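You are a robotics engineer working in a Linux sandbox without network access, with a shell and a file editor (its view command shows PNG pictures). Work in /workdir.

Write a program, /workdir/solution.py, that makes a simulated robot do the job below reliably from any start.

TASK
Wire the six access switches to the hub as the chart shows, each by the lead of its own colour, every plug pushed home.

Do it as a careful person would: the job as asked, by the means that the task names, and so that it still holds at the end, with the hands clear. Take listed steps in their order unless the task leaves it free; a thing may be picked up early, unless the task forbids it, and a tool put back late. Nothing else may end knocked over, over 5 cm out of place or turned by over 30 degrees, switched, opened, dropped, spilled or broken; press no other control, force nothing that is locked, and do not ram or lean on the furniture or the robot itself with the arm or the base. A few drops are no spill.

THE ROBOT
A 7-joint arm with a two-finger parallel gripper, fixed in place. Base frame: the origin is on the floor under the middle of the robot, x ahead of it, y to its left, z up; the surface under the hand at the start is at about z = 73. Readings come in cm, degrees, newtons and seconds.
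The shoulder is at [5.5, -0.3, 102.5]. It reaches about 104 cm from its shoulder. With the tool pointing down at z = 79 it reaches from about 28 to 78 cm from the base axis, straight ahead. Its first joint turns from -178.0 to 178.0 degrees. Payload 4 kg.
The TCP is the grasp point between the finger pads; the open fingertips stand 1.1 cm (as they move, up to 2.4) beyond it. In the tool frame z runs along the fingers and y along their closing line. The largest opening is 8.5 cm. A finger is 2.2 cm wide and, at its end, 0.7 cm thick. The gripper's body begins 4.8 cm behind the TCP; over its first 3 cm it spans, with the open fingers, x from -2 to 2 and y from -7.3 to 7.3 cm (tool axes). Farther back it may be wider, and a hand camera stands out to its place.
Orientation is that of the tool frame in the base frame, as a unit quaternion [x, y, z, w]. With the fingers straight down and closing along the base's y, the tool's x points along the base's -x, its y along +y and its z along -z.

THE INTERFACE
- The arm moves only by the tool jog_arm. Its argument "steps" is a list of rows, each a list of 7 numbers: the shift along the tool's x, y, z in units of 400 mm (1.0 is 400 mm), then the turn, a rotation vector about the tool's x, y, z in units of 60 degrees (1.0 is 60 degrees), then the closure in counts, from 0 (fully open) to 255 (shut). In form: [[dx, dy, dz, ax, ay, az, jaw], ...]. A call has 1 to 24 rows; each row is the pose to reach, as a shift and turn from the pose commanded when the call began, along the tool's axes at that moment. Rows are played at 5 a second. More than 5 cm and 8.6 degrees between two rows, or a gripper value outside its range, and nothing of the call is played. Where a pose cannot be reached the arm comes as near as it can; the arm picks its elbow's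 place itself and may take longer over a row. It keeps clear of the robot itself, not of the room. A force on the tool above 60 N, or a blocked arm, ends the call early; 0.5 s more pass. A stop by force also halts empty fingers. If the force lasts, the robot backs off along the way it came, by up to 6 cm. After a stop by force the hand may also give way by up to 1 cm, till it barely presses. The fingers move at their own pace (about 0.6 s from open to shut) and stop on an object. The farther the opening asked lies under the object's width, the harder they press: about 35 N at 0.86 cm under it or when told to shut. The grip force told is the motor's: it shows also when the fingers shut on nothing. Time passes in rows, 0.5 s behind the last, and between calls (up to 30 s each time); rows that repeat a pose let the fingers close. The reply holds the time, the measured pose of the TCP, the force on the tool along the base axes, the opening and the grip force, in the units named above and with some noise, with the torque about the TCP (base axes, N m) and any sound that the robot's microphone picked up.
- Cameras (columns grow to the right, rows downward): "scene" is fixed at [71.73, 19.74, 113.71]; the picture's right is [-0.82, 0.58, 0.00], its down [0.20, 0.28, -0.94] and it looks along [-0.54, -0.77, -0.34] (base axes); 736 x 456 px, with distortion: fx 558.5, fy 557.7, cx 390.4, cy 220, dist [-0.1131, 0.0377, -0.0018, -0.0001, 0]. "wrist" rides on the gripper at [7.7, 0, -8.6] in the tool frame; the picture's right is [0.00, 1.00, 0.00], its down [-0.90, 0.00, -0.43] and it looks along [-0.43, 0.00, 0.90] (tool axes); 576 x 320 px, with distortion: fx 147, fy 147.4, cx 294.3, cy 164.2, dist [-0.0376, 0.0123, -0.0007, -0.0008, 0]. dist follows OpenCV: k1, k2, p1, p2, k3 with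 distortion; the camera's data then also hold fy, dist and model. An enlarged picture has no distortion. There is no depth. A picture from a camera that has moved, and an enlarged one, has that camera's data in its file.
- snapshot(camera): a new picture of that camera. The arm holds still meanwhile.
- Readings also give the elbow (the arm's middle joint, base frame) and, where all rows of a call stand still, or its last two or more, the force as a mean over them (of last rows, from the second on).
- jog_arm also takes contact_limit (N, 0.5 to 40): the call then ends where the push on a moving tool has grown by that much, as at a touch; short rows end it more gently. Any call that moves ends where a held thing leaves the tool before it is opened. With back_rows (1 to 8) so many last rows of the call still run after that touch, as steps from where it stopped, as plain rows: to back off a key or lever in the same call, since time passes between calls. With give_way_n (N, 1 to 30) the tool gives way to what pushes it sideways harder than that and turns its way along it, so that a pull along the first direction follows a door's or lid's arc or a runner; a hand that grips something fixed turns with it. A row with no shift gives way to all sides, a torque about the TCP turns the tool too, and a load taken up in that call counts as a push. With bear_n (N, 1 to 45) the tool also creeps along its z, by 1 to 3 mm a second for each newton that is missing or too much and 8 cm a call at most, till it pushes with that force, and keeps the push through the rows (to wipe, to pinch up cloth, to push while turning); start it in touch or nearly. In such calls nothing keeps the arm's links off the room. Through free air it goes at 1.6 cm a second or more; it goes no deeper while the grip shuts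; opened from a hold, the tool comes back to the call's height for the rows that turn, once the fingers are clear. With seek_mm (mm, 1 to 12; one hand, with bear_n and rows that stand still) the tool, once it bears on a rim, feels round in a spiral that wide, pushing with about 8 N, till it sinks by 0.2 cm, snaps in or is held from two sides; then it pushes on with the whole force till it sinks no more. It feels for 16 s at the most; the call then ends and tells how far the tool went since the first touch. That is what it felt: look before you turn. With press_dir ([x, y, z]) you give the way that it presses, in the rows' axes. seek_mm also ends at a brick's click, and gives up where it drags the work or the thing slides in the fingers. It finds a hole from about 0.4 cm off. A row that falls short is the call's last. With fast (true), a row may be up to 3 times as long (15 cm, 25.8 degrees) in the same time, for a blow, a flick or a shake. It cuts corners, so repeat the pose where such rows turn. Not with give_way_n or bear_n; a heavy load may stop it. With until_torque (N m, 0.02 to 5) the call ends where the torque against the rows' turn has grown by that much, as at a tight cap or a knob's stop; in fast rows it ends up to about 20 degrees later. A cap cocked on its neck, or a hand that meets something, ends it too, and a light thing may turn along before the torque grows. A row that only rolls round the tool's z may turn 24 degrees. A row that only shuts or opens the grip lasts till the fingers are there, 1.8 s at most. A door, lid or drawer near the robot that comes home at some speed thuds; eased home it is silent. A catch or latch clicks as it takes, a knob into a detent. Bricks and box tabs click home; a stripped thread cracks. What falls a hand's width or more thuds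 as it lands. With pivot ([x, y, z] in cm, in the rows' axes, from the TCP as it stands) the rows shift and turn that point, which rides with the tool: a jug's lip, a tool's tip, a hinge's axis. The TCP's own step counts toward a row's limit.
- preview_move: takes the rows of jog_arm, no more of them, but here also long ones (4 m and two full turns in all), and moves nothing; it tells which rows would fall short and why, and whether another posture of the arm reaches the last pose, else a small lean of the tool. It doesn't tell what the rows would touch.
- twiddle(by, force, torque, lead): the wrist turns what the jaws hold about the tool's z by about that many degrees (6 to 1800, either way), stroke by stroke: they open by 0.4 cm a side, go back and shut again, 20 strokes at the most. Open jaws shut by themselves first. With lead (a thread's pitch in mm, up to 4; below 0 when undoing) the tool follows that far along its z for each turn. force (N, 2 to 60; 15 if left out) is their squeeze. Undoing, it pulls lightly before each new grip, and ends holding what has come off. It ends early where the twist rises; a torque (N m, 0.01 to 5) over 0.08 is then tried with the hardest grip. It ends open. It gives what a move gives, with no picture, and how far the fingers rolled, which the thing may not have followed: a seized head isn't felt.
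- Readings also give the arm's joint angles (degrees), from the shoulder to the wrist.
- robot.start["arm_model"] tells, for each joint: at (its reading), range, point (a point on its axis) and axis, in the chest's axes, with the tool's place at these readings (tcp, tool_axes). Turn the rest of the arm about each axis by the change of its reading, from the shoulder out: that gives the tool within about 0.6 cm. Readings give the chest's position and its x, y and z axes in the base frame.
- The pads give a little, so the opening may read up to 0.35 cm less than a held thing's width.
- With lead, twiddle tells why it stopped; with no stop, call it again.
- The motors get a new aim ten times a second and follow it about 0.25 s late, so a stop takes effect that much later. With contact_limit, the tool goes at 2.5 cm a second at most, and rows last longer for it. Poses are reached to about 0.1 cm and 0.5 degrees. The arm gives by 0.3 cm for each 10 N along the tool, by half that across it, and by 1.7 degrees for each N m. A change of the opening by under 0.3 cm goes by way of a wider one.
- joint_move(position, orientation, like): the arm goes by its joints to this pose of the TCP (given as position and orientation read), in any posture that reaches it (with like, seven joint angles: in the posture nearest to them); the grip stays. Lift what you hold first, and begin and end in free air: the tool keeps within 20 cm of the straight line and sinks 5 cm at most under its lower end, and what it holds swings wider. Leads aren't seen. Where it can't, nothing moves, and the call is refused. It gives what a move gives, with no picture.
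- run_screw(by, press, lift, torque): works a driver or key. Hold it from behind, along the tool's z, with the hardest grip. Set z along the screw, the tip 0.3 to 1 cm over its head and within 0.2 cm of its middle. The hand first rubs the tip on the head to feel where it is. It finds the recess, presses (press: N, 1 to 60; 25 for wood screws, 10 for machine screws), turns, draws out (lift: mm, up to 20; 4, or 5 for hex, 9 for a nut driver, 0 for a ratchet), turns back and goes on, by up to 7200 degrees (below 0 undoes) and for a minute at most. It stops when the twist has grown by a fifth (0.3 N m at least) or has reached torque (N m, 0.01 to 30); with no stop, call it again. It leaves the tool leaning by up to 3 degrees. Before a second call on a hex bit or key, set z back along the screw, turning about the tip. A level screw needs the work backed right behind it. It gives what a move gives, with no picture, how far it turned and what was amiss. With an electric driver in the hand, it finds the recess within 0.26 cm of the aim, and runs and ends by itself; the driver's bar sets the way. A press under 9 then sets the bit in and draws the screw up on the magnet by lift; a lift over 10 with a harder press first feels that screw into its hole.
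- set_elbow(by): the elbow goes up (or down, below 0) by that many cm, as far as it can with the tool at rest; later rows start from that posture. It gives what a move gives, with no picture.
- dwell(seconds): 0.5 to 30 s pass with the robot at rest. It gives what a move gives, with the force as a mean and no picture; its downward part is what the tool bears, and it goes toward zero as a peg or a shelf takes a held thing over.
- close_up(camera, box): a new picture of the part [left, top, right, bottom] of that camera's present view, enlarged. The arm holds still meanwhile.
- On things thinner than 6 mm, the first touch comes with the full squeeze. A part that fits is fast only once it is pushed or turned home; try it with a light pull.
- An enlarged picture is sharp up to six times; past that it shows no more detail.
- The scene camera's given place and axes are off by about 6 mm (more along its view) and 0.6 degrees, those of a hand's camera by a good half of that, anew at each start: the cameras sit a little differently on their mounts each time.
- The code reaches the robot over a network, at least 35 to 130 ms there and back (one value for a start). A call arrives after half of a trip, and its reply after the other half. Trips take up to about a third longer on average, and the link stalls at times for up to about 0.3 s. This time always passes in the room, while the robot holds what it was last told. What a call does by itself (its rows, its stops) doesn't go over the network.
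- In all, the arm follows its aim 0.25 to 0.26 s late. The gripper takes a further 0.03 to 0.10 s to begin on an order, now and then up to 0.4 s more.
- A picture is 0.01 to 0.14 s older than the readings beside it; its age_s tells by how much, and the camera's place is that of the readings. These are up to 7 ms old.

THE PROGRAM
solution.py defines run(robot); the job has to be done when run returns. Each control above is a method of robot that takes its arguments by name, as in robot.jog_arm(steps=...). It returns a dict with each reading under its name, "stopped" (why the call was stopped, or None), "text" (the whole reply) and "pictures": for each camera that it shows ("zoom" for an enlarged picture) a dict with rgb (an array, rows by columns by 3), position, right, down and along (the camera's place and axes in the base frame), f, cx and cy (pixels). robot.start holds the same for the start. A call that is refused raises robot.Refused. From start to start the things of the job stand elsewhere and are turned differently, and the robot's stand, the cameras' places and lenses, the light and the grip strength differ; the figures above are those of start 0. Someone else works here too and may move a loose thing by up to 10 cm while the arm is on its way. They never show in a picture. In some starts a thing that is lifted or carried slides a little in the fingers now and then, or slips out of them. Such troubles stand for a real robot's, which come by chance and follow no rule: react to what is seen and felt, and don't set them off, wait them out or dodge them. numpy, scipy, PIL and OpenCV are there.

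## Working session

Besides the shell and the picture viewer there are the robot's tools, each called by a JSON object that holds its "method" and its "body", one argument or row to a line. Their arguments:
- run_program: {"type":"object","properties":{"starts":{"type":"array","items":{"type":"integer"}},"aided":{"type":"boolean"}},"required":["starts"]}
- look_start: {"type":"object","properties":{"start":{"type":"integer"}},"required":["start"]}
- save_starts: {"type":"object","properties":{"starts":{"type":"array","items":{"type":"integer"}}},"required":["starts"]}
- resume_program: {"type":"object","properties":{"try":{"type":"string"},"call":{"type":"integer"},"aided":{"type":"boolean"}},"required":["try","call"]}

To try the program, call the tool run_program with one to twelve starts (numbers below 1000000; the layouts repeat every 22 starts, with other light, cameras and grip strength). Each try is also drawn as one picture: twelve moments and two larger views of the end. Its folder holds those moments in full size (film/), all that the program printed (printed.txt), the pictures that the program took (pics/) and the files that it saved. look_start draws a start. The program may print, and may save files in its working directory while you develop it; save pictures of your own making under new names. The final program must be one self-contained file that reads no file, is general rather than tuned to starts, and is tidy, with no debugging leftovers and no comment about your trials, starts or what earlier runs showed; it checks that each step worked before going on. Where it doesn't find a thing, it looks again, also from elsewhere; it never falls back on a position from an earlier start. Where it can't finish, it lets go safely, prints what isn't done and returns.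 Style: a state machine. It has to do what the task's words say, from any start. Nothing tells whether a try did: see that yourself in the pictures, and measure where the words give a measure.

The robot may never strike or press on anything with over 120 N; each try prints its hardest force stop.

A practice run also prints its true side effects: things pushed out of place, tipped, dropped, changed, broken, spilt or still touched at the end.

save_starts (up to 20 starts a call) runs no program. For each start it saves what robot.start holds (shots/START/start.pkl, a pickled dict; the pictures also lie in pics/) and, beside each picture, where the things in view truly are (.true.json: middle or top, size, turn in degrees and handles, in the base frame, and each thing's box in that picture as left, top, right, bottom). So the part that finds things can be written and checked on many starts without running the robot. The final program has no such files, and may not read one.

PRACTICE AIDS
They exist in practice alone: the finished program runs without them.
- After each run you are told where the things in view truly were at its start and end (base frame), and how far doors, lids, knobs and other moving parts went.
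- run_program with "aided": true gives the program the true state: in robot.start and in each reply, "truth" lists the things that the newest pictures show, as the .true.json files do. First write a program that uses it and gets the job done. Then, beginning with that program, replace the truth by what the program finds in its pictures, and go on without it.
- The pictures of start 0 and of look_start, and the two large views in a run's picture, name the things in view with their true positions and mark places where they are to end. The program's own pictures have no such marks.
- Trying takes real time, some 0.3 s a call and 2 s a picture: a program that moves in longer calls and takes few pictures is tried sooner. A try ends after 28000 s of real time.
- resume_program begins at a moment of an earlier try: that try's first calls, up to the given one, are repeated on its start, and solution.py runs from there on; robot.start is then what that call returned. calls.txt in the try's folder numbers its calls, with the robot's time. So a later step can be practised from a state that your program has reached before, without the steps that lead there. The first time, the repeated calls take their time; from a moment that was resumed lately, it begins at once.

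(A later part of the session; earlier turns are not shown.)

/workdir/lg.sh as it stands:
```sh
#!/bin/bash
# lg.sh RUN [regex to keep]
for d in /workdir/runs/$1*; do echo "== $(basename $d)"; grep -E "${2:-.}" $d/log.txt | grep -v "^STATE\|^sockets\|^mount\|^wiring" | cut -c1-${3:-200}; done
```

```bash
cd /workdir && cat src/f_room.py
```

```text
# ---------------------------------------------------------------- room for the hand

def hand_balls(width):
    """Balls that fill the hand at this opening: centres in the tool frame, radii, and which are fingertips."""
    half = width / 2
    finger = [(x, half + 0.35, z, 0.35) for x in (0.28, 0.82) for z in (2.1, 1.6, 1.05, 0.5)]
    finger += [(0.55, half + 0.7, -0.2, 0.7), (0.55, half + 0.75, -1.2, 0.75), (0.6, half + 1.2, -2.0, 0.85),
               (1.1, 0.7 * half + 0.9, -3.5, 1.0), (1.1, 0.4 * half + 1.2, -5.2, 1.0), (0.4, 4.6, -7.3, 1.5)]
    finger += [(0.4, y, z, 0.9) for y, z in np.linspace((half + 2.4, -2.7), (5.5 + 0.25 * half, -6.4), 5)]
    balls = [(sx * x, sy * y, z, r) for x, y, z, r in finger for sx in (-1, 1) for sy in (-1, 1)]
    balls += [(0, y, -7.4, 2.2) for y in (-2.4, 0, 2.4)] + [(0, 0, z, 3.9) for z in (-11.5, -14)]
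    balls += [(0, 0, z, 4.9) for z in range(-17, -38, -4)] + [(8, 0, -9.7, 2.0), (5.5, 0, -11, 1.3)]
    balls += [(-4.1, y, z, 1.6) for y in (-1.3, 0, 1.3) for z in (-9.7, -11.4)]
    balls += [(6, y, -15.5, 2.4) for y in (-3, 0, 3)]
    balls = np.array(balls, float)
    return balls[:, :3], balls[:, 3], balls[:, 3] < 0.5


def box_distance(points, low, high):
    return np.linalg.norm(np.maximum(np.maximum(np.subtract(low, points), np.subtract(points, high)), 0), axis=-1)


def post_distance(points, top, radius):
    offset = points - top
    return np.hypot(np.maximum(np.hypot(offset[..., 0], offset[..., 1]) - radius, 0), np.maximum(offset[..., 2], 0))


class Room:
    """What the hand has to keep off: the firm things, and the leads, which give way."""

    def __init__(self, bench, chart, taken, cables):
        self.bench, self.chart, self.taken, self.cables = bench, chart, taken, cables
        self.trees = [cKDTree(points) for points in cables]
        self.top = max([bench.table_z, *(np.sort(points[:, 2])[-5] for points in cables if len(points) > 5)])

    def with_cables(self, cables):
        return Room(self.bench, self.chart, self.taken, [np.vstack(both) for both in zip(self.cables, cables)])

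    def without_flat_cables(self):
        return Room(self.bench, self.chart, self.taken,
                    [points[points[:, 2] > self.bench.table_z + 0.8] for points in self.cables])

    def clearance(self, points, but=None):
        """Distance to the hub, the switches, the chart and the standing plugs but the one in socket `but`."""
        bench = self.bench
        local = bench.local(points)
        folded = np.concatenate([np.abs(local[..., :1]), local[..., 1:]], -1)
        distances = [self.chart.clearance(points) - 0.4, box_distance(local, *HUB_BOX), box_distance(folded, *HUB_FEET)]
        for cap, socket in zip(bench.caps, bench.local(bench.sockets[6:])):
            distances.append(post_distance(points, cap, CAP_RADIUS + 0.5))
            distances.append(box_distance(local - socket, *BLOCK_BOX))
        for index in self.taken - {but}:
            top = bench.sockets[index] + (BARREL_LENGTH + RELIEF_LENGTH) * UP
            distances.append(post_distance(points, top, BARREL_RADIUS))
        return np.min(distances, 0)

    def hand_clearance(self, poses, width, but=None):
        """The least gap between hand and firm things; the fingertips may come nearer, and touch the table."""
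        centres, radii, tips = hand_balls(width)
        points = np.array([pose.to_base(centres) for pose in poses])
        gaps = self.clearance(points, but) - radii + 0.2 * tips
        return min(gaps.min(), (points[..., 2] - radii)[:, ~tips].min() - self.bench.table_z)

    def lead_distance(self, points, but=None):
        return np.min([tree.query(points, distance_upper_bound=8)[0].clip(max=8)
                       for colour, tree in enumerate(self.trees) if colour != but], 0)

    def brush(self, poses, width, but=None):
        """How deep the hand dips into leads other than the one of colour `but`, summed over these poses."""
        centres, radii, _ = hand_balls(width)
        points = np.array([pose.to_base(centres) for pose in poses])
        return np.maximum(radii - self.lead_distance(points, but), 0).max(1).sum()

    def pinch_gap(self, pose, width, but):
        """The gap between other leads and the space that the fingertips sweep as they shut."""
        span = np.linspace(-width / 2 - 0.7, width / 2 + 0.7, 13)
        points = [(x, y, z) for x in np.linspace(-1.05, 1.05, 6) for y in span for z in (2.35, 1.9, 1.4, 0.9)]
        return self.lead_distance(pose.to_base(points), but).min()

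    def snare_gap(self, pose, width, but):
        """The gap between other leads and the way down of the fingers' mouth: what crosses that gets caught."""
        mouth = pose.to_base([(0, y, FINGER_CORNER[2]) for y in np.linspace(-width / 2, width / 2, 5)])
        return self.lead_distance(mouth + np.arange(2, 24, 0.5)[:, None, None] * UP, but).min()


# ---------------------------------------------------------------- planning

def plan_route(arm, chart, goal, posture, height):
    """Poses with their postures that lead up to `height`, across and down to a goal, keeping off the chart."""
    centres, radii, _ = hand_balls(arm.width)

    def misses(joints, even, place):
        pose = arm.hand_at(joints)
        points = pose.to_base(centres)
        crowding = [height - 3 - (points[:, 2] - radii).min(),
                    2.5 - (chart.clearance(points) - radii).min() if chart else 0,
                    (angle_between(pose.axes[:, 2], -UP) - 60) / 10, *(np.abs(joints) - JOINT_LIMITS) / 2]
        return np.r_[pose.place - place, (joints - even) / 8, 3 * np.maximum(crowding, 0)]

    count = int(max(np.linalg.norm(goal.place - arm.pose.place) / 16, np.abs(posture - arm.joints).max() / 35)) + 1
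    route = []
    for even, place in zip(np.linspace(arm.joints, posture, count + 1), np.linspace(arm.pose.place, goal.place, count + 1)):
        joints = least_squares(misses, even, args=(even, np.r_[place[:2], max(place[2], height)]), ftol=1e-3).x
        route.append((arm.hand_at(joints), joints))
    return [step for step in route if not step[0].is_near(arm.pose, 2, 6) and not step[0].is_near(goal, 2, 6)] \
        + [(goal, posture)]


@dataclass
class Grasp:
    """A pose of the hand, its opening, how hard it is to get there, and the plug as it will sit in the tool frame."""
    pose: Pose
    width: float
    cost: float
    held: Plug = None


def tip_corner(tilt):
    """The fingertips' lower corner in the tool frame."""
    return FINGER_CORNER * [np.clip(tilt / 20, -1, 1), 1, 1]


def nominal_hold(colour, angle, behind):
    """A plug in the tool frame at `angle` to the fingers, whose corner is `behind` its face and flush with its side."""
    way = turn(LEFT, angle) @ UP
    return Plug(colour, FINGER_CORNER + behind * way + BARREL_RADIUS * np.cross(LEFT, way), way)


def opening(skew, play):
    """How wide the fingers open to come down skew on a plug."""
    return (2 * BARREL_RADIUS + 2.2 * abs(np.sin(np.radians(skew)))) / np.cos(np.radians(skew)) + play


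def reach_cost(arm, room, pose, width, colour):
    """What it takes to bring the open fingers down to a pose on a lead; inf if they can't get there."""
    descent = [pose.shifted(height * UP) for height in (0, 1.5, 4, 8)]
    gap = room.pinch_gap(pose, width, colour)
    if gap < 0.18:
        return np.inf
    strain, firm = arm.strain(descent[0], descent[-1]), room.hand_clearance(descent, width)
    snare = room.snare_gap(pose, width, colour)
    if strain >= 1 or firm < 0.3 or snare < 0.5:
        return np.inf
    return 2 * strain ** 2 + max(0.8 - firm, 0) + 8 * max(0.5 - gap, 0) + 2 * max(1.2 - snare, 0) \
        + 0.3 * room.brush(descent, width, colour)


def plan_grasp(arm, room, plug):
    """The best way to take a loose plug so that it can be plugged in, or None.

    The fingers may come `skew` to it, as they turn it into line when they shut.
    """
    def choice_cost(choice):
        skew, angle, behind, play = choice
        return abs(skew) / 20 + abs(angle - 40) / 15 + abs(behind - 2.1) + 0.6 * (1.4 - play)

    best = None
    for choice in sorted(product((0, 12, -12, 24, -24, 36, -36), (40, 46, 33), (2.1, 1.8, 2.35), (1.4, 0.9, 0.55)),
                         key=choice_cost):
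        if best and choice_cost(choice) > best.cost - 0.1:
            break
        skew, angle, behind, play = choice
        tilt = 90 + plug.pitch - angle
        width = opening(skew, play)
        held = nominal_hold(plug.colour, angle, behind)
        pose = Pose.holding(held.at(-behind), plug.at(-behind), heading(plug.way) + skew, tilt)
        pose = pose.shifted(max(room.bench.table_z - pose.to_base(tip_corner(tilt))[2], 0) * UP)
        cost = choice_cost(choice) + reach_cost(arm, room, pose, width, plug.colour)
        if cost < (best.cost if best else np.inf):
            best = Grasp(pose, width, cost, held)
    return best


def plan_shallow_grasp(arm, room, plug):
    """The best way to shift a plug with the fingertips, keeping them above the cables that lie beside it, or None."""
    room, best = room.without_flat_cables(), None
    for skew, behind, play, flip in product((0, 15, -15, 30, -30, 45, -45), (1.4, 0.7, 2.1), (1.2, 0.6), (0, 180)):
        cost = abs(skew) / 20 + abs(behind - 1.4) + 0.6 * (1.2 - play) + flip / 360
        if best and cost > best.cost - 0.1:
            continue
        middle = plug.at(-behind)
        tips = np.r_[middle[:2], max(middle[2] - BARREL_RADIUS, room.bench.table_z + 2 * CABLE_RADIUS)]
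        pose = Pose.holding(tip_corner(0), tips, heading(plug.way) + skew + flip, 0)
        width = opening(skew, play)
        cost += reach_cost(arm, room, pose, width, plug.colour)
        if cost < (best.cost if best else np.inf):
            way = level(heading(plug.way) + skew)
            best = Grasp(pose, width, cost, Plug(plug.colour, middle + behind * way, way).seen_from(pose))
    return best


def plan_pinch(arm, room, colour, line, tried):
    """The best way to take a lead by its cable near the start of `line`, or None; `tried` are places to shun."""
    lengths = np.r_[0, np.cumsum(np.linalg.norm(np.diff(line, axis=0), axis=1))]
    best = None
    for index in range(1, len(line) - 1):
        point, way = line[index], unit(line[index - 1] - line[index + 1])
        if abs(way[2]) > 0.75 or room.clearance(point) < 0.3:
            continue
        base = lengths[index] / 5 + 3 * sum(np.linalg.norm(point - place) < 2 for place in tried)
        for skew, tilt, width, flip in product((0, 25, -25, 45, -45), (25, 45, 0, -25), (2.2, 1.3), (0, 180)):
            cost = base + abs(skew) / 30 + abs(tilt - 25) / 60 + 0.5 * (2.2 - width) + flip / 360
            if best and cost > best.cost - 0.1:
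                continue
            width += abs(skew) / 30
            corner = np.r_[point[:2], max(point[2] - 0.9, room.bench.table_z)]
            pose = Pose.holding(tip_corner(tilt), corner, heading(way) + skew + flip, tilt)
            cost += reach_cost(arm, room, pose, width, colour)
            if cost < (best.cost if best else np.inf):
                ahead = min(lengths[index], 6) + RELIEF_LENGTH + BARREL_LENGTH
                along = level(heading(way) + skew)
                best = Grasp(pose, width, cost, Plug(colour, corner + 0.4 * UP + ahead * along, along).seen_from(pose))
    return best


def plan_laying(arm, room, held, anchor):
    """Where to lay a held plug so that it is easy to take again, or None; `anchor` is its lead's other end."""
    bench, now = room.bench, held.carried_to(arm.pose)
    tilt = float(np.clip(wrap(90 * np.sign(held.way[0]) - np.degrees(np.arctan2(held.way[0], held.way[2]))), -30, 50))
    options = []
    for across, away, lean in product(range(-39, 40, 3), range(8, 27, 2), (0, 30, -30, 60, 120, 150, -150, 180)):
        way = level(heading(bench.across) + lean)
        plug = Plug(held.colour, bench.point(across, away, BARREL_RADIUS) + way * BARREL_LENGTH / 2, way)
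        cost = np.linalg.norm(plug.middle - now.middle) / 20 + abs(away - 14) / 12 + abs(way @ bench.away)
        cost += 1 - way[:2] @ now.way[:2]
        if anchor is not None:
            span = plug.tail - anchor
            cost += 2 * (1 - unit(span) @ way) + abs(np.linalg.norm(span) - 28) / 8
            if np.linalg.norm(span) > CABLE_LENGTH - 8:
                continue
        options.append((cost, plug))
    spines = np.array([plug.at(np.arange(-6.0, 2.0)) for _, plug in options])
    space = np.minimum(room.lead_distance(spines, held.colour), room.clearance(spines) - 1).min(1)
    costs = np.array([cost for cost, _ in options]) + 2 * np.maximum(2.5 - space, 0)
    for plug in (options[index][1] for index in costs.argsort()[:80]):
        pose = Pose.holding(held.middle, plug.middle, heading(plug.way) + (180 if held.way[0] < 0 else 0), tilt)
        lowest = pose.to_base([tip_corner(tilt), held.face, held.at(-BARREL_LENGTH)])[:, 2] \
            - [0, BARREL_RADIUS, BARREL_RADIUS]
        pose = pose.shifted((bench.table_z - lowest.min()) * UP)
        if reach_cost(arm, room, pose, 3.0, held.colour) < 2:
            grasp = plan_grasp(arm, room, plug)
            if grasp and grasp.cost < 2:
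                return pose
    return None


def plugging_pose(socket, held, yaw):
    """The hand that has the plug `held` (in the tool frame) home in the socket."""
    return Pose.holding(held.face, socket, yaw, -np.degrees(np.arctan2(held.way[0], held.way[2])))


def stand_off(bench, berth):
    """Where the hand waits before it brings a plug to its socket, pushing other leads aside."""
    return berth.shifted(3 * bench.away + (PIN_LENGTH + 2.5) * UP)


def plan_plugging(arm, room, index, held):
    """The best pose of the hand for a plug that is home in a socket, or None."""
    best, least = None, np.inf
    for lean in range(-180, 180, 15):
        pose = plugging_pose(room.bench.sockets[index], held, heading(room.bench.away) + lean)
        sweep = [stand_off(room.bench, pose), pose, pose.shifted(2 * UP), pose.backed(2), pose.backed(5)]
        firm = room.hand_clearance(sweep, RELEASE_WIDTH, but=index)
        if firm > 0.3 and arm.strain(*sweep) < 1:
            cost = arm.best_posture(*sweep)[1] + (lean / 80) ** 2 + abs(wrap(pose.yaw - arm.pose.yaw)) / 250 \
                + max(1.0 - firm, 0) + 0.25 * room.brush(sweep, RELEASE_WIDTH, held.colour)
            if cost < least:
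                best, least = pose, cost
    return best
```

```bash
cd /workdir && cat src/g_job.py src/x_dev.py
```

```text
# ---------------------------------------------------------------- the job

class State(Enum):
    FIND_ROW = auto()
    MEASURE_SOCKETS = auto()
    READ_CHART = auto()
    SURVEY = auto()
    CHOOSE = auto()
    PICK = auto()
    PINCH = auto()
    CARRY = auto()
    INSERT = auto()
    RELEASE = auto()
    PUT_DOWN = auto()
    INSPECT = auto()
    PARK = auto()
    DONE = auto()


# Where the pin is tried, along and across the hand's lean; the camera tells the first less well.
DABS = ((0, 0), (0.17, 0), (-0.17, 0), (0, 0.16), (0, -0.16), (0.34, 0), (-0.34, 0), (0.2, 0.16), (-0.2, -0.16),
        (0.2, -0.16), (-0.2, 0.16))


def row_frame(caps, shoulder):
    """The middle of a row of caps, its direction, and the direction away from the robot."""
    points = np.array(list(caps.values()))
    middle = points.mean(0)
    across = np.linalg.svd(points - middle)[2][0]
    away = np.cross(UP, across)
    sign = np.sign(away @ (middle - shoulder))
    return middle, sign * across, sign * away


class Job:
    """Each state is a method of the same name that returns the next state."""

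    def __init__(self, robot):
        self.robot, self.arm = robot, Arm(robot)
        self.scene = View(robot.start["pictures"]["scene"])
        self.bench = self.chart = self.leads = self.room = None
        self.plug = self.socket = self.grasp = self.held = self.berth = None
        self.home = {}
        self.setbacks = Counter()
        self.tried = []

    def run(self, state=State.FIND_ROW):
        while state is not State.DONE:
            log("STATE", state.name, clock(self.arm))
            state = getattr(self, state.name.lower())()

    def again(self, what, times):
        """Counts a repetition; True while there have been no more than so many."""
        self.setbacks[what] += 1
        return self.setbacks[what] <= times

    def travel(self, goal, *then, height=None):
        """Goes up, across above the leads and down to a pose, in a posture that also suits the poses after it."""
        arm = self.arm
        if height is None:
            height = max(TABLE_Z + 15, self.room.top + 5 if self.room else 0)
        behind = [(arm.pose, arm.joints)]
        for pose, joints in plan_route(arm, self.chart, goal, arm.best_posture(goal, *then)[0], height):
            if not (arm.swing(pose, joints) or arm.go(pose, limit=6)) or np.linalg.norm(arm.force) > 8:
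                log("TRAVEL FAILED", len(behind), arm.reply["stopped"], arm.pose.place, pose.place, goal.place, arm.joints, joints, arm.force)
                for step in reversed(behind):
                    arm.swing(*step)
                return False
            behind.append((pose, joints))
        return True

    # ------------------------------------------------------------ getting to know the bench

    def find_row(self):
        arm = self.arm
        caps = find_caps(self.scene, TABLE_Z)
        for yaw, tilt, distance in ((0, 10, 38), (0, 0, 44), (25, 18, 40), (-25, 18, 40), (0, 25, 42)):
            if len(caps) < 2:
                caps = self.scan_for_caps()
            if len(caps) < 2:
                break
            middle, _, away = row_frame(caps, arm.shoulder)
            self.travel(arm.aimed_at(middle, heading(away) + yaw, tilt, distance), height=TABLE_Z + 28)
            caps = in_line({**caps, **find_caps(arm.snapshot(), TABLE_Z)})
            if len(caps) == len(COLOURS):
                self.bench = self.rough_bench(caps, yaw, tilt)
                if self.bench:
                    return State.MEASURE_SOCKETS
        print("The switches and the hub were not found.")
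        return State.PARK

    def scan_for_caps(self):
        arm, caps = self.arm, {}
        for bearing in heading(arm.pose.place - arm.shoulder) + np.array([0, -35, 35, 70]):
            place = np.r_[(arm.shoulder + 38 * level(bearing))[:2], TABLE_Z + 36]
            self.travel(Pose(place, tool_axes(bearing, 10)), height=place[2])
            caps = max(caps, in_line({**caps, **find_caps(arm.snapshot(), TABLE_Z)}), key=len)
        return caps

    def rough_bench(self, caps, yaw, tilt):
        arm = self.arm
        middle, across, away = row_frame(caps, arm.shoulder)
        self.travel(arm.aimed_at(middle, heading(away) + yaw, tilt, 33))
        view = arm.close_up(box_around([middle - 12 * across, middle + 12 * across], 5))
        hub = find_hub(view, middle + (HUB_HEIGHT - CAP_HEIGHT) * UP, across)
        if hub is None:
            return None
        sockets = {}
        for side in (-1, 1):
            group = {colour: cap for colour, cap in caps.items() if side * (cap - middle) @ across > 0}
            view = arm.close_up(box_around(list(group.values()), 7))
            for colour, cap in group.items():
                guess = cap + CAP_TO_SOCKET * away + (BLOCK_HEIGHT - CAP_HEIGHT) * UP
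                found = find_socket(view, guess, colour, 2.5)
                sockets[colour] = guess if found is None else found
        return Bench([*hub, *(sockets[colour] for colour in range(len(COLOURS)))])

    def measure_sockets(self):
        arm, bench = self.arm, self.bench
        groups = bench.groups()
        spread = 15 * self.setbacks["sockets"]
        for group, yaw, tilt in ((0, 0, 0), (0, 70, 15), (1, 80, -10), (1, 0, -12), (2, 10, 0), (2, -75, 15),
                                 (1, -90, 30)):
            pose = arm.aimed_at(bench.sockets[groups[group]].mean(0), heading(bench.away) + yaw + spread, tilt, 23)
            if arm.strain(pose) < 1 and self.travel(pose, height=TABLE_Z + 12):
                before = arm.pose  # dev
                arm.jog([arm.pose])
                log("settle", (arm.pose.place - before.place).round(2), before.turn_to(arm.pose).round(2), (pose.place - before.place).round(2), arm.joints.round())
                for sockets in (bench.sockets[group] for group in groups):
                    wide = arm.wide_view()
                    if wide.sees(sockets.mean(0), 20) and unit(wide.place - sockets.mean(0))[2] > 0.55:
                        bench.look(arm.close_up(box_around(sockets, 2)), 1.2)
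        if len(bench.sightings) >= 25:
            arm.mount, misses = bench.adjust(arm.mount)
            log("calib", len(misses), misses.mean(), misses.max(), [bench.times_seen(k) for k in range(12)])
            log("sockets", bench.sockets.tolist())
            log("mount", arm.mount.tolist())
            if np.median(misses) < 0.04:
                return State.READ_CHART
        if self.again("sockets", 2):
            return State.FIND_ROW
        print("The sockets could not be measured.")
        return State.PARK

    def read_chart(self):
        arm, bench = self.arm, self.bench
        box = [bench.point(x, y, z) for x in (-36, 26) for y, z in ((28, 0), (46, 24))]
        for yaw, tilt, distance in ((0, 50, 42), (20, 45, 38), (-20, 45, 38), (0, 35, 45)):
            self.travel(arm.aimed_at(bench.point(-5, 38, 13), heading(bench.away) + yaw, tilt, distance))
            self.chart = read_chart(arm.close_up(box), bench) \
                or read_chart(View(zoom_on(self.robot, "scene", self.scene, box)), bench)
            if self.chart:
                log("chart", [*map(float, self.chart.foot), heading(self.chart.across)])
                log("wiring", self.chart.wiring)
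                return State.SURVEY
        print("The chart could not be read.")
        return State.PARK

    # ------------------------------------------------------------ deciding

    def survey(self):
        arm, bench = self.arm, self.bench
        stations = [Pose.holding(arm.lens_place, bench.point(across, away, 39), heading(bench.away), tilt)
                    for across, away, tilt in ((-17, 4, 14), (0, 22, -4), (15, 4, 14))]
        if np.linalg.norm(stations[2].place - arm.pose.place) < np.linalg.norm(stations[0].place - arm.pose.place):
            stations.reverse()
        views = []
        for station in stations:
            if not self.travel(station):
                return State.SURVEY if self.again("travel", 4) else State.PARK
            views.append(arm.mosaic([bench.point(x, y) for x in (-46, 46) for y in (-13, 35)]))
        keep_survey(self, views)
        self.leads = Leads(views, bench, self.chart)
        self.room = Room(bench, self.chart, set(self.home), self.leads.points)
        return State.CHOOSE

    def open_sockets(self, colour):
        """The sockets that a lead has yet to go into, its switch's first."""
        return [index for index in (6 + colour, self.chart.wiring[colour]) if index not in self.home]

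    def loose_plugs(self, colour):
        standing = [self.bench.sockets[index] for index, own in self.home.items() if own == colour]
        plugs = [plug for plug in self.leads.plugs[colour]
                 if all(distance_to_segment(plug.middle, socket, socket + 3 * UP) > 1.0 for socket in standing)]
        return [settled(plug, self.bench.table_z, 0.3) for plug in plugs]

    def anchor(self, colour):
        """Where the other end of a lead is held by a socket, or None."""
        return next((self.bench.sockets[index] + (BARREL_LENGTH + RELIEF_LENGTH) * UP
                     for index, own in self.home.items() if own == colour), None)

    def rank(self, colour):
        """Low for the lead that should come next: one that is begun, else the nearest that lies under no other."""
        distance = np.mean(np.abs(self.bench.local(self.room.cables[colour])[:, 1]))
        covers = sum(bool(self.open_sockets(other)) for other in self.leads.covered_by[colour])
        return 0.15 * distance + 3 * covers + 1.2 * self.setbacks[colour] + 9 * len(self.open_sockets(colour))

    def choose(self):
        if len(self.home) == len(self.bench.sockets):
            return State.INSPECT
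        if not self.again("rounds", 40):
            return State.PARK
        least, best = np.inf, None
        for rank, colour in sorted((self.rank(colour), colour) for colour in range(len(COLOURS))
                                   if self.open_sockets(colour) and len(self.room.cables[colour]) > 20):
            log("  rank", COLOURS[colour], round(rank, 1), self.leads.covered_by[colour])
            for cost, *move in self.moves_for(colour, least - rank):
                if rank + cost < least:
                    least, best = rank + cost, move
        if best is None:
            return State.SURVEY if self.again("no move", 2) else State.PARK
        state, self.plug, self.socket, self.grasp = best
        log("chosen", state.name, COLOURS[self.plug.colour], self.bench.local(self.grasp.pose.place).round(1), "to", self.socket, "cost", round(self.grasp.cost, 2))
        return state

    def moves_for(self, colour, budget):
        """What can be done next with a lead for less than `budget`: rows of cost, state, plug, socket and grasp.

        The end towards its switch goes first, since the other way round the cable curls about the hub's plug.  An end
        that can't be taken for plugging is shifted.
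        """
        arm, bench, room = self.arm, self.bench, self.room
        points, sockets, anchor = room.cables[colour], self.open_sockets(colour), self.anchor(colour)
        outward = np.sign(bench.local(bench.sockets[6 + colour])[0]) * bench.across
        plugs = sorted(self.loose_plugs(colour)[:len(sockets)], key=lambda plug: -plug.middle @ outward)
        if len(plugs) == 1 and anchor is None and (plugs[0].middle - points.mean(0)) @ outward < 0:
            plugs.insert(0, None)
        first, second = [*plugs, None, None][:2]
        moves = []
        for penalty, plan, state, plug, socket in ((0, plan_grasp, State.PICK, first, sockets[0]),
                                                   (2.5, plan_shallow_grasp, State.PICK, first, None),
                                                   (3, None, State.PINCH, first, None),
                                                   (8, plan_grasp, State.PICK, second, sockets[-1])):
            if penalty >= min([budget, *(move[0] for move in moves)]):
                break
            if state is State.PINCH:
                grasp = plan_pinch(arm, room, colour, self.cable_from(colour, plug, outward)[:22], self.tried)
                plug = grasp and grasp.held
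            else:
                grasp = plug and plan(arm, room, plug)
                penalty += 1.5 * sum(np.linalg.norm(plug.middle - place) < 1 for place in self.tried) if grasp else 0
            log("  move", COLOURS[colour], penalty, state.name, plug and state is State.PICK and (bench.local(plug.middle).round(1), round(wrap(heading(plug.way) - heading(bench.across))), round(plug.pitch)), grasp and (round(float(grasp.width), 1), round(float(grasp.cost), 2)))
            if grasp:
                moves.append((penalty + grasp.cost, state, plug, socket, grasp))
        return moves

    def cable_from(self, colour, plug, outward):
        """The line of a lead's cable from this plug on; with no plug, from the end that is to go in next."""
        points, anchor = self.room.cables[colour], self.anchor(colour)
        if plug:
            return trace_cable(points[distance_to_segment(points, plug.face, plug.tail) > 1.0], plug.tail)
        return trace_cable(points, points[(points @ outward).argmin()] if anchor is None else anchor)[::-1]

    # ------------------------------------------------------------ taking a plug

    def setback(self, why):
        print(f"{COLOURS[self.plug.colour]} lead: {why}")
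        self.setbacks[self.plug.colour] += 1

    def steer(self, pose, point, tolerance):
        """Goes to a pose, and trims it till this point of the tool frame is where it should be."""
        arm = self.arm
        arm.go(pose, step=1.5)
        for _ in range(10):
            miss = pose.to_base(point) - arm.pose.to_base(point)
            if np.linalg.norm(miss * [1, 1, 0.4]) < tolerance:
                return True
            arm.go(arm.pose.shifted(0.8 * miss) if arm.pose.is_near(pose, 1, 0.8) else pose)
        return np.linalg.norm(miss) < 3 * tolerance

    def look_closely(self, plug, grasp):
        """Two close views of a plug, from either side of it and above the leads; None if the hand can't get there."""
        arm, room = self.arm, self.room
        for height in (8, 11, 14, 18, 22):
            over = grasp.pose.shifted(height * UP - 4 * level(grasp.pose.yaw))
            poses = [over.shifted(aside * level(over.yaw + 90)) for aside in (-7, -3.5, 0, 3.5, 7)]
            poses = [pose for pose in poses if arm.strain(pose, grasp.pose) < 1
                     and room.hand_clearance([pose], grasp.width) > 0.8]
            if room.brush([*poses, grasp.pose.shifted(height * UP)], grasp.width) < 0.1:
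                break
        poses = sorted(poses[:1] + poses[-1:], key=lambda pose: np.linalg.norm(pose.place - arm.pose.place))
        views = []
        for pose in poses or [grasp.pose.shifted(height * UP)]:
            if not (arm.go(pose) if views else self.travel(pose, *poses, grasp.pose)):
                return None
            views.append(arm.close_up(box_around([plug.face, plug.tail], 2.3)))
        log("look", height, len(poses), arm.joints.round())
        return views

    def take(self, grasp):
        """Brings the open fingers down on a lead and shuts them; False if something is in their way."""
        arm = self.arm
        if abs(arm.width - grasp.width) > 0.15:
            arm.grip(grasp.width)
        arm.go(grasp.pose.shifted((arm.pose.place[2] - grasp.pose.place[2]) * UP), grasp.pose.shifted(3 * UP), step=2.5)
        if self.steer(grasp.pose.shifted(1.3 * UP), FINGER_CORNER, 0.1):
            arm.go(arm.pose.shifted((grasp.pose.place[2] - arm.pose.place[2] - 0.03) * UP), step=0.3, limit=3)
        log("down", (arm.pose.place - grasp.pose.place).round(2), "w", arm.width, round(grasp.width, 1), arm.force, bool(arm.reply["stopped"]))
        if arm.pose.place[2] > grasp.pose.place[2] + 0.25:
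            self.setback("something is in the fingers' way")
            return False
        arm.grip(0)
        return True

    def back_off(self, width):
        """Opens the fingers and draws them back."""
        arm = self.arm
        arm.grip(width)
        arm.go(arm.pose.shifted(5 * UP), step=1)
        return State.SURVEY

    def pick(self):
        arm, table_z = self.arm, self.bench.table_z
        self.tried.append(self.plug.middle)
        arm.grip(self.grasp.width)
        views = self.look_closely(self.plug, self.grasp)
        plug = views and fit_loose_plug(views, self.plug)
        if plug: log("refit", (plug.middle - self.plug.middle).round(2), "z", round(plug.middle[2] - table_z, 2), "pitch", round(plug.pitch, 1), "yaw", round(wrap(heading(plug.way) - heading(self.plug.way)), 1), "fit", round(plug.score, 2))  # dev
        if not plug or plug.score < 0.55:
            self.setback("the plug is not where it was seen")
            return State.SURVEY
        plan = plan_shallow_grasp if self.socket is None else plan_grasp
        grasp = plan(arm, self.room.with_cables(cables_near(views, plug.middle, table_z)), settled(plug, table_z, 0.13))
        log("regrasp", grasp and (round(grasp.cost, 2), round(grasp.width, 1)))
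        if grasp is None or grasp.cost > self.grasp.cost + 2:
            self.setback("there is no room for the fingers")
            return State.SURVEY
        if not self.take(grasp):
            return self.back_off(grasp.width)
        if abs(arm.width - 2 * BARREL_RADIUS) > 0.15:
            self.setback("the fingers did not shut on the plug alone")
            return self.back_off(grasp.width)
        self.held = grasp.held
        arm.go(arm.pose.shifted(4 * UP), step=1)
        if self.socket is None:
            log("shallow", arm.width)
            return State.PUT_DOWN
        self.measure_hold()
        return State.CARRY

    def pinch(self):
        arm, grasp = self.arm, self.grasp
        self.tried.append(grasp.pose.to_base(FINGER_CORNER * UP))
        arm.grip(grasp.width)
        if not self.travel(grasp.pose.shifted(8 * UP), grasp.pose) or not self.take(grasp):
            return self.back_off(grasp.width)
        log("pinched", arm.width)
        if arm.width < CABLE_RADIUS:
            self.setback("the fingers missed the cable")
            return self.back_off(grasp.width)
        self.held = grasp.held
        arm.go(arm.pose.shifted(4 * UP), step=1)
        return State.PUT_DOWN

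    def measure_hold(self):
        """Measures how the plug sits in the fingers; False if it isn't seen there."""
        arm = self.arm
        guess = self.held.carried_to(arm.pose)
        plug = fit_held_plug(arm.close_up([guess.at(2.3), guess.at(-4.3)]), guess, arm.pose.axes[:, 1])
        change, normal = plug.at(PIN_LENGTH) - guess.at(PIN_LENGTH), np.cross(arm.pose.axes[:, 1], guess.way)  # dev
        log("hold", "tip", np.round([change @ guess.way, change @ normal, change @ arm.pose.axes[:, 1]], 2), "tilt", np.degrees([plug.way @ normal, plug.way @ arm.pose.axes[:, 1]]).round(1), "fit", round(plug.score, 2), "w", arm.width)
        if plug.score > 0.65:
            self.held = plug.seen_from(arm.pose)
        return plug.score > 0.65

    # ------------------------------------------------------------ plugging it in

    def carry(self):
        arm, bench = self.arm, self.bench
        self.berth = plan_plugging(arm, self.room, self.socket, self.held)
        if self.berth is None:
            self.setback("there is no way to stand over its socket")
            return State.PUT_DOWN
        before = arm.joints  # dev
        arrived = self.travel(stand_off(bench, self.berth), self.berth, self.berth.backed(5), height=bench.table_z + 15)
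        log("berth lean", round(wrap(self.berth.yaw - heading(bench.away))), before.round(), arm.joints.round())
        if arm.width < 2 * BARREL_RADIUS - 0.3:
            self.setback("the plug slipped out")
            return self.back_off(3.0)
        if not arrived:
            self.setback("the way to its socket is blocked")
        return State.INSERT if arrived else State.PUT_DOWN

    def gap(self):
        """How far the held plug's face is above its socket."""
        return self.held.carried_to(self.arm.pose).face[2] - self.bench.sockets[self.socket, 2]

    def pin_at(self, offset):
        """The hand that has the plug upright with the tip of its pin that far from the socket's middle."""
        pose = plugging_pose(self.bench.sockets[self.socket] + offset, self.held, self.berth.yaw)
        return pose.shifted(-PIN_LENGTH * pose.axes @ self.held.way)

    def find_hole(self):
        """Brings the pin in from the side and dabs it on the socket, then around it, till it sinks in."""
        arm, yaw = self.arm, self.berth.yaw
        arm.go(self.pin_at(3 * self.bench.away + 0.7 * UP), self.pin_at(0.7 * UP), step=1)
        for ahead, aside in DABS:
            self.steer(self.pin_at(ahead * level(yaw) + aside * level(yaw + 90) + 0.3 * UP), self.held.at(PIN_LENGTH), 0.05)
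            arm.press(6, 8)
            log("dab", ahead, aside, round(self.gap(), 2), ((arm.pose.to_base(self.held.at(PIN_LENGTH)) - self.bench.sockets[self.socket]) @ np.array([level(yaw), level(yaw + 90)]).T).round(2), arm.force)
            if self.gap() < PIN_LENGTH - 0.35:
                return True
            arm.go(arm.pose.shifted(0.6 * UP))
        return False

    def push_home(self):
        arm = self.arm
        arm.heard = ""
        for force in (14, 22):
            arm.press(force, 8)
            log("push", round(self.gap(), 2), ((self.held.carried_to(arm.pose).face - self.bench.sockets[self.socket]) @ np.array([level(self.berth.yaw), level(self.berth.yaw + 90)]).T).round(2), arm.force, arm.heard)
            if "snap" in arm.heard:
                return True
        return False

    def insert(self):
        arm = self.arm
        for attempt in range(3):
            if self.measure_hold():
                berth = plugging_pose(self.bench.sockets[self.socket], self.held, self.berth.yaw)
                if self.room.hand_clearance([berth], arm.width, self.socket) < 0.2 or arm.strain(berth) >= 1:
                    break
                if self.find_hole() and self.push_home():
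                    self.home[self.socket] = self.plug.colour
                    return State.RELEASE
                film(self, f"failed{attempt}")
                arm.go(arm.pose.shifted(2.5 * UP), step=0.5)
            arm.go(stand_off(self.bench, self.berth).shifted((attempt + 1) * UP), step=1)
        self.setback("the plug did not go in")
        return State.PUT_DOWN

    def release(self):
        arm = self.arm
        arm.grip(RELEASE_WIDTH)
        arm.go(arm.pose.backed(6), step=0.5, limit=5)
        log("released", arm.force, arm.reply["stopped"])
        arm.close_up([self.bench.sockets[self.socket] - 1.5 * UP, self.bench.sockets[self.socket] + 5.5 * UP])  # dev
        film(self, "released")
        return State.SURVEY

    def put_down(self):
        arm = self.arm
        pose = plan_laying(arm, self.room, self.held, self.anchor(self.plug.colour))
        log("lay", pose and (self.bench.local(pose.place).round(1), round(wrap(pose.yaw - heading(self.bench.across)))))
        if pose and self.travel(pose.shifted(3 * UP), pose, height=self.bench.table_z + 11):
            arm.go(pose.shifted(0.1 * UP), step=0.4, limit=4)
        state = self.back_off(3.0)
        film(self, "laid")
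        return state

    # ------------------------------------------------------------ finishing

    def inspect(self):
        arm, bench = self.arm, self.bench
        for group in bench.groups():
            target = bench.sockets[group].mean(0) + 2 * UP
            poses = [(abs(lean) / 40 + abs(tilt + 30) / 15, arm.aimed_at(target, heading(bench.away) + lean, tilt, 24))
                     for lean in range(-120, 121, 15) for tilt in (-30, -15, 0)]
            poses = [(cost, pose) for cost, pose in poses
                     if arm.strain(pose) < 0.9 and self.room.hand_clearance([pose], arm.width) > 2]
            cost, pose = min(poses, key=lambda option: option[0] + self.room.brush([option[1]], arm.width))
            log("inspect", round(cost, 1), round(wrap(pose.yaw - heading(bench.away))))
            if self.travel(pose):
                for index in group:
                    arm.close_up([bench.sockets[index] - 1.5 * UP, bench.sockets[index] + 5.5 * UP])
        return State.PARK

    def park(self):
        arm = self.arm
        bearing = heading((self.bench.origin if self.bench else arm.pose.place) - arm.shoulder)
        self.travel(Pose(np.r_[(arm.shoulder + 40 * level(bearing))[:2], TABLE_Z + 34], tool_axes(bearing, 0)))
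        log("home", sorted(self.home))
        print(f"{len(self.home)} home")
        return State.DONE


def run(robot):
    Job(robot).run()
import pickle, time
np.set_printoptions(precision=3, suppress=True, linewidth=250)
_LOG = []
_N = [0]
_T0 = time.time()
def log(*a):
    _LOG.append(" ".join(str(x) for x in a))
    with open("log.txt", "a") as f: f.write(_LOG[-1] + "\n")
_print = print
def print(*a):
    log("PRINT", *a); _print(*a)
def clock(arm): return f"t={arm.reply.get('clock')} real={time.time()-_T0:.0f}"
def keep_survey(job, views):
    _N[0] += 1
    log("survey", _N[0])
    pickle.dump(dict(home=dict(job.home), views=[dict(jpg=cv2.imencode('.png', v.rgb[:, :, ::-1])[1], position=v.told_place, right=v.told_axes[0], down=v.told_axes[1], along=v.told_axes[2], f=v.focal[0], cx=v.centre[0], cy=v.centre[1]) for v in views]), open(f"survey{_N[0]:02d}.pkl", "wb"))
def film(job, tag):
    b = job.bench
    z = zoom_on(job.robot, "scene", job.scene, [b.point(x, y, z) for x in (-36, 36) for y in (-8, 22) for z in (0, 16)])
    cv2.imwrite(f"f{_N[0]:02d}_{tag}.png", z["rgb"][:, :, ::-1])
```

```bash
cd /workdir && ./lg.sh 015_start7 "survey|chosen|PRINT|push|TRAVEL|POSTURE|REFUSED|released|lay|home" 170; ls runs/015_start7 | tr '\n' ' '
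```

```text
== 015_start7
survey 1
chosen PICK red [-28.9   8.7   2.4] to 6 cost 0.0
push -0.06 [-0.01 -0.05] [-0.87  0.31  9.53] heard: snap
released [-0.6  0.4  0.7] None
survey 2
chosen PICK red [ 5.  14.3  2.8] to None cost 2.36
lay (array([-9. , 24. ,  2.8]), 0)
survey 3
chosen PINCH red [-11.9  25.9   2.6] to None cost 0.36
lay (array([-12.7,  24. ,   2.8]), 0)
survey 4
chosen PINCH red [-13.   25.4   2.6] to None cost 0.55
lay (array([-17.1,  24. ,   2.8]), 0)
survey 5
chosen PINCH red [-16.4  25.8   2.5] to None cost 0.74
lay (array([-14.2,  24. ,   2.6]), 0)
survey 6
chosen PINCH red [-13.5  23.3   2.6] to None cost 1.16
lay (array([-20.1,  24. ,   2.8]), 0)
survey 7
chosen PICK red [-12.1  24.3   2.4] to 1 cost 1.99
push 0.06 [0.06 0.01] [-1.38  1.65  9.76] heard: snap
released [0.3 0.4 0. ] None
survey 8
chosen PICK green [-13.7   8.4   2.4] to 9 cost 0.0
push 0.01 [-0.04 -0.04] [-0.4   2.35  9.49] heard: snap
released [ 0.2 -0.8 -0.7] None
survey 9
chosen PICK green [18.  10.5  2.2] to 0 cost 1.47
push 0.08 [ 0.08 -0.04] [-0.44  0.8   9.67] heard: snap
released [-0.5  0.5 -0.1] None
survey 10
chosen PICK orange [20.8 13.1  2.4] to 7 cost 0.0
push -0.01 [ 0.02 -0.09] [0.13 3.63 9.85] heard: snap
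released [-0.2 -0.5  0.4] None
survey 11
chosen PICK orange [-9.4 11.   2.4] to 5 cost 0.0
push -0.01 [-0.02 -0.05] [0.05 2.13 9.7 ] heard: snap
released [ 0.2 -0.5 -0.1] None
survey 12
chosen PICK blue [27.5 18.6  2.4] to 10 cost 0.35
push -0.02 [ 0.01 -0.03] [0.43 2.4  9.62] heard: snap
released [-0.1  0.3  0.3] None
survey 13
chosen PICK blue [-12.2  16.6   2.4] to 2 cost 0.51
PRINT blue lead: the plug did not go in
lay (array([-10. ,  11.9,   2.4]), -180)
survey 14
chosen PICK blue [-10.4  12.2   2.4] to 2 cost 1.28
PRINT blue lead: the plug did not go in
lay (array([-10. ,  11.9,   2.4]), -180)
survey 15
chosen PICK blue [-10.3  12.2   2.4] to 2 cost 1.16
push 0.21 [0.04 0.04] [-1.55  1.69 10.31] 
push -0.23 [0.03 0.03] [-3.68  3.29 18.52] heard: snap
released [ 0.   0.7 -1.4] None
survey 16
chosen PICK purple [20.4 19.6  2.4] to 11 cost 0.15
push -0.01 [-0.03 -0.06] [-0.21  2.61  9.71] heard: snap
released [-1.6 -0.6 -0.1] None
survey 17
chosen PICK purple [ 0.5 12.1  2.5] to 4 cost 0.53
push -0.0 [-0.02 -0.07] [0.59 1.24 9.06] heard: snap
released [ 0.3 -0.3  0.4] None
survey 18
chosen PICK yellow [-28.   29.3   2.4] to 8 cost 1.46
push 0.06 [ 0.04 -0.03] [-0.43  0.19  9.55] heard: snap
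released [ 0.4  0.4 -0.5] None
survey 19
chosen PICK yellow [ 5.3 23.4  2.4] to 3 cost 0.0
PRINT yellow lead: the plug did not go in
lay (array([ 1.2, 14. ,  2.8]), 0)
survey 20
chosen PICK yellow [ 5.6 15.8  2.8] to None cost 0.36
lay (array([ 3. , 14. ,  2.8]), 0)
survey 21
chosen PICK yellow [ 2.3 15.7  2.4] to 3 cost 0.69
PRINT yellow lead: the plug did not go in
lay (array([ 0.9, 14. ,  2.5]), 0)
survey 22
chosen PICK yellow [ 1.5 15.3  2.4] to 3 cost 0.7
PRINT yellow lead: the plug did not go in
lay (array([ 0.8, 14.1,  2.6]), 0)
survey 23
chosen PINCH yellow [ 0.2 18.6  3. ] to None cost 0.5
lay (array([-1. , 14. ,  2.8]), 0)
survey 24
chosen PICK yellow [ 2.7 13.9  2.4] to 3 cost 0.83
PRINT yellow lead: the plug did not go in
lay (array([ 1. , 14. ,  2.5]), 0)
survey 25
chosen PICK yellow [ 2.4 16.   2.4] to 3 cost 1.38
PRINT yellow lead: the plug did not go in
lay (array([ 1.1, 13.9,  2.5]), 0)
survey 26
chosen PINCH yellow [-0.9 17.8  2.9] to None cost 0.38
lay (array([-1.2, 14. ,  2.8]), 0)
survey 27
chosen PICK yellow [ 2.4 13.6  2.4] to 3 cost 0.45
PRINT yellow lead: the plug did not go in
lay (array([ 0.9, 14. ,  2.6]), 0)
survey 28
chosen PINCH yellow [-1.8 17.2  3.4] to None cost 0.59
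lay (array([-2.3, 14. ,  2.8]), 0)
survey 29
chosen PICK yellow [ 1.8 12.4  2.4] to 3 cost 0.88
PRINT yellow lead: something is in the fingers' way
survey 30
chosen PINCH yellow [-1.7 16.   7.9] to None cost 1.59
lay (array([-4.2, 11.8,  2.8]), 30)
survey 31
chosen PICK yellow [4.9 9.4 2.8] to None cost 0.0
lay (array([ 3. , 14. ,  2.8]), 0)
survey 32
chosen PINCH yellow [-3.  15.7  2.7] to None cost 0.67
lay (array([-2.7, 14. ,  2.8]), 0)
survey 33
chosen PICK yellow [ 3.8 16.5  2.4] to 3 cost 0.64
PRINT yellow lead: the plug did not go in
lay (array([ 0.9, 14. ,  2.6]), 0)
survey 34
chosen PINCH yellow [-4.2 14.8  3.2] to None cost 1.0
lay (array([-4.3, 14. ,  2.8]), 0)
survey 35
chosen PICK yellow [ 2.9 18.1  2.4] to 3 cost 0.8
PRINT yellow lead: the plug did not go in
lay (array([ 1.1, 14. ,  2.5]), 0)
survey 36
chosen PINCH yellow [-3.5 14.3  4.6] to None cost 0.92
lay (array([-3.9, 14. ,  2.8]), 0)
survey 37
chosen PINCH yellow [ 0.4 15.4  3.1] to None cost 0.53
lay (array([-0.3, 14. ,  2.8]), 0)
survey 38
chosen PINCH yellow [-3.4 13.   4.8] to None cost 1.13
lay (array([-5. , 14. ,  2.8]), 0)
survey 39
chosen PICK yellow [ 0.9 12.8  2.4] to 3 cost 1.53
PRINT yellow lead: the fingers did not shut on the plug alone
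survey 40
chosen PICK yellow [ 7.1 13.7  2.8] to None cost 0.16
lay (array([ 3. , 14. ,  2.8]), 0)
survey 41
home [0, 1, 2, 4, 5, 6, 7, 8, 9, 10, 11]
PRINT 11 home
calls.txt f01_released.png f02_laid.png f03_laid.png f04_laid.png f05_laid.png f06_laid.png f07_released.png f08_released.png f09_released.png f10_released.png f11_released.png f12_released.png f13_laid.png f14_laid.png f15_released.png f16_released.png f17_released.png f18_released.png f19_laid.png f20_laid.png f21_laid.png f22_laid.png f23_laid.png f24_laid.png f25_laid.png f26_laid.png f27_laid.png f28_laid.png f30_laid.png f31_laid.png f32_laid.png f33_laid.png f34_laid.png f35_laid.png f36_laid.png f37_laid.png f38_laid.png f40_laid.png film film.png log.txt pics printed.txt solution.py survey01.pkl survey02.pkl survey03.pkl survey04.pkl survey05.pkl survey06.pkl survey07.pkl survey08.pkl survey09.pkl survey10.pkl survey11.pkl survey12.pkl survey13.pkl survey14.pkl survey15.pkl survey16.pkl survey17.pkl survey18.pkl survey19.pkl survey20.pkl survey21.pkl survey22.pkl survey23.pkl survey24.pkl survey25.pkl survey26.pkl survey27.pkl survey28.pkl survey29.pkl survey30.pkl survey31.pkl survey32.pkl survey33.pkl survey34.pkl survey35.pkl survey36.pkl survey37.pkl survey38.pkl survey39.pkl survey40.pkl survey41.pkl 
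```

```bash
cd /workdir && cat dev.py sv.py mont.py build.sh; ./lg.sh 015 "settle|POSTURE|TRAVEL|REFUSED|calib" 200
```

```text
import json,glob,re,pickle,time,os,sys
for f in sorted(glob.glob('/workdir/src/[a-w]_*.py')): exec(compile(open(f).read(),f,'exec'))
def log(*a): print(*a)
np.set_printoptions(precision=3,suppress=True,linewidth=200)
def load(f,mount=None):
    d=json.load(open(f[:-4]+'.json')); d['rgb']=cv2.imread(f)[:,:,::-1].copy(); v=View(d,mount); v.name=os.path.basename(f); return v
def pics(run,mount=None): return [load(f,mount) for f in sorted(glob.glob(f'/workdir/runs/{run}/pics/*.png'),key=lambda f:int(os.path.basename(f).split('_')[0]))]
def printed(run,key):
    for l in open(f'/workdir/runs/{run}/log.txt'):
        if l.startswith(key+' '): return np.array(eval(l[len(key)+1:]))
def save(im,n='a'): cv2.imwrite(f'/workdir/v/{n}.png',np.ascontiguousarray(im[:,:,::-1]))
def state(run,n):
    mount=printed(run,'mount'); b=Bench(printed(run,'sockets')); c=printed(run,'chart'); ch=Chart(c[:3],c[3]); ch.wiring={0:1,2:3,3:0,4:2,1:5,5:4}
    d=pickle.load(open(f'/workdir/runs/{run}/survey{n:02d}.pkl','rb'))
    vs=[View({**p,'rgb':cv2.imdecode(p['jpg'],1)[:,:,::-1].copy()},mount) for p in d['views']]
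    s=int(run.split('start')[1]); st=pickle.load(open(f'/workdir/shots/{s%22}/start.pkl','rb'))
    class R: start=st
    return Arm(R),b,ch,vs,d['home']
from dev import *
# sv.py run view n1 n2 ...  : flattened survey views
run=sys.argv[1]; k=int(sys.argv[2]); ims=[]
for n in sys.argv[3:]:
    arm,b,ch,vs,home=state(run,int(n))
    sh=Sheet(b.point(0,0,0.5),b.across,-b.away,(-44,44),(-32,13),0.115)
    im=vs[k].sample(sh.grid()); cv2.putText(im,n,(4,16),0,.6,(255,255,0),2); ims.append(im)
if len(ims)%2: ims.append(ims[0]*0)
save(np.vstack([np.hstack(ims[i:i+2]) for i in range(0,len(ims),2)]))
import cv2,numpy as np,pickle,sys
d=sys.argv[1]+'/'; cols=int(sys.argv[2]); ims=[]
for n in sys.argv[3:]:
    if n.endswith('.png'): im=cv2.imread(d+n)
    else:
        P=pickle.load(open(d+n+'.pkl','rb'))['pictures']; im=list(P.values())[0]['rgb'][:,:,::-1]
    im=cv2.resize(im,(int(im.shape[1]*320/im.shape[0]),320),interpolation=cv2.INTER_AREA)[:,:576]; o=np.zeros((320,576,3),np.uint8); o[:,:im.shape[1]]=im
    cv2.putText(o,n,(4,14),0,.5,(0,255,255),1); ims.append(o)
while len(ims)%cols: ims.append(ims[0]*0)
cv2.imwrite('v/a.png',np.vstack([np.hstack(ims[i:i+cols]) for i in range(0,len(ims),cols)]))
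#!/bin/bash
# dev build: all parts plus the logging helpers
cd /workdir; python3 - "$@" <<'PY'
import glob,sys
parts=[open(f).read().rstrip('\n')+'\n' for f in sorted(glob.glob('src/[a-x]_*.py'))]
parts+=[open(f).read() for f in sys.argv[1:]]
open('solution.py','w').write('\n\n'.join(parts))
PY
python3 -m pyflakes solution.py 2>/dev/null || python3 -c "import ast;ast.parse(open('solution.py').read())"
== 015_start0
settle [-0.03 -0.04  0.04] [ 0.04  0.11 -0.  ] [ 0.02 -0.04  0.02] [-42.  24.   0. 108.  -0.  48.  -3.]
settle [0. 0. 0.] [-0.01  0.    0.11] [-0.01 -0.02  0.  ] [-76.  27. -21. 111.  -8.  42.  88.]
settle [-0.04 -0.01  0.03] [-0.03 -0.25  0.11] [-0.03 -0.03  0.05] [-66.  28.  -0. 100.  13.  50.  93.]
settle [-0.02 -0.01  0.02] [0. 0. 0.] [-0.01  0.    0.03] [-59.  37.  16.  85.  -4.  70.  30.]
settle [0.   0.01 0.03] [-0.11  0.03  0.14] [ 0.03 -0.02  0.03] [-93.  48.  -0.  63.   0.  69.  57.]
settle [-0.02  0.03  0.  ] [0. 0. 0.] [-0.03  0.04 -0.01] [-72.  37.  18.  91.  -4.  42. -32.]
settle [ 0.   -0.04  0.02] [0.06 0.03 0.17] [-0.01 -0.09 -0.01] [ -25.   32.   22.  112.   28.   42. -114.]
calib 56 0.009306331601848036 0.026610434169490695 [6, 6, 6, 6, 6, 6, 3, 4, 3, 3, 4, 3]
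== 015_start6
settle [0.01 0.   0.  ] [ 0.11  0.11 -0.  ] [0.03 0.05 0.02] [ 12.  15.  35. 126. -13.  42.  31.]
settle [0.   0.   0.01] [0. 0. 0.] [0.02 0.01 0.01] [-38.  20.   1. 121. -20.  46. 124.]
settle [0.   0.01 0.  ] [-0.07 -0.07  0.17] [ 0.03  0.01 -0.01] [-41.  23.   1. 109.  12.  43. 113.]
settle [0.   0.01 0.  ] [-0.    0.01 -0.  ] [-0.02  0.02 -0.03] [-30.  33.  18.  94.  -1.  63.  46.]
settle [-0.01  0.03  0.03] [-0.11 -0.01 -0.  ] [ 0.    0.04 -0.01] [-63.  51.  -0.  56.   0.  73.  72.]
settle [-0.02 -0.01 -0.02] [-0.06 -0.1  -0.08] [ 0.    0.05 -0.06] [-47.  37.  16.  90.  -9.  40. -11.]
settle [-0.01 -0.03  0.01] [-0.2   0.    0.11] [-0.02 -0.03  0.04] [   5.   24.   26.  132.   48.   25. -117.]
calib 57 0.017914794840009702 0.06301612125946741 [6, 6, 6, 7, 6, 6, 3, 3, 3, 4, 4, 3]
== 015_start7
settle [ 0.   -0.01  0.03] [ 0.04  0.11 -0.  ] [ 0.   -0.01  0.01] [-54.  32. -18.  95.  12.  54. -13.]
settle [0.   0.02 0.01] [0. 0. 0.] [0.   0.   0.02] [-71.  33. -18.  99.  -7.  47.  86.]
settle [ 0.04  0.04 -0.01] [ 0.03 -0.11 -0.  ] [0.02 0.07 0.01] [-64.  34.  -0.  88.  12.  56.  92.]
settle [0.   0.   0.01] [-0.12  0.05 -0.14] [-0.   -0.04 -0.02] [-59.  44.  14.  72.  -5.  77.  27.]
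settle [ 0.02  0.01 -0.05] [-0.11  0.03  0.  ] [ 0.01  0.01 -0.05] [-89.  54.   0.  49.  -0.  77.  54.]
settle [-0.07  0.06 -0.03] [-0.05 -0.17  0.05] [-0.06  0.03 -0.06] [-71.  42.  14.  80.   0.  48. -39.]
settle [ 0.   -0.02  0.  ] [ 0.03 -0.13  0.05] [ 0.04 -0.05 -0.02] [ -30.   38.   17.  100.   27.   48. -110.]
calib 57 0.016857916179801122 0.03529861358087743 [6, 6, 6, 6, 6, 6, 3, 4, 3, 4, 4, 3]
```

```bash
cd /workdir && python3 sv.py 015_start7 1 1 2 3 7 12 13 14 15
```

```text
(no output)
```

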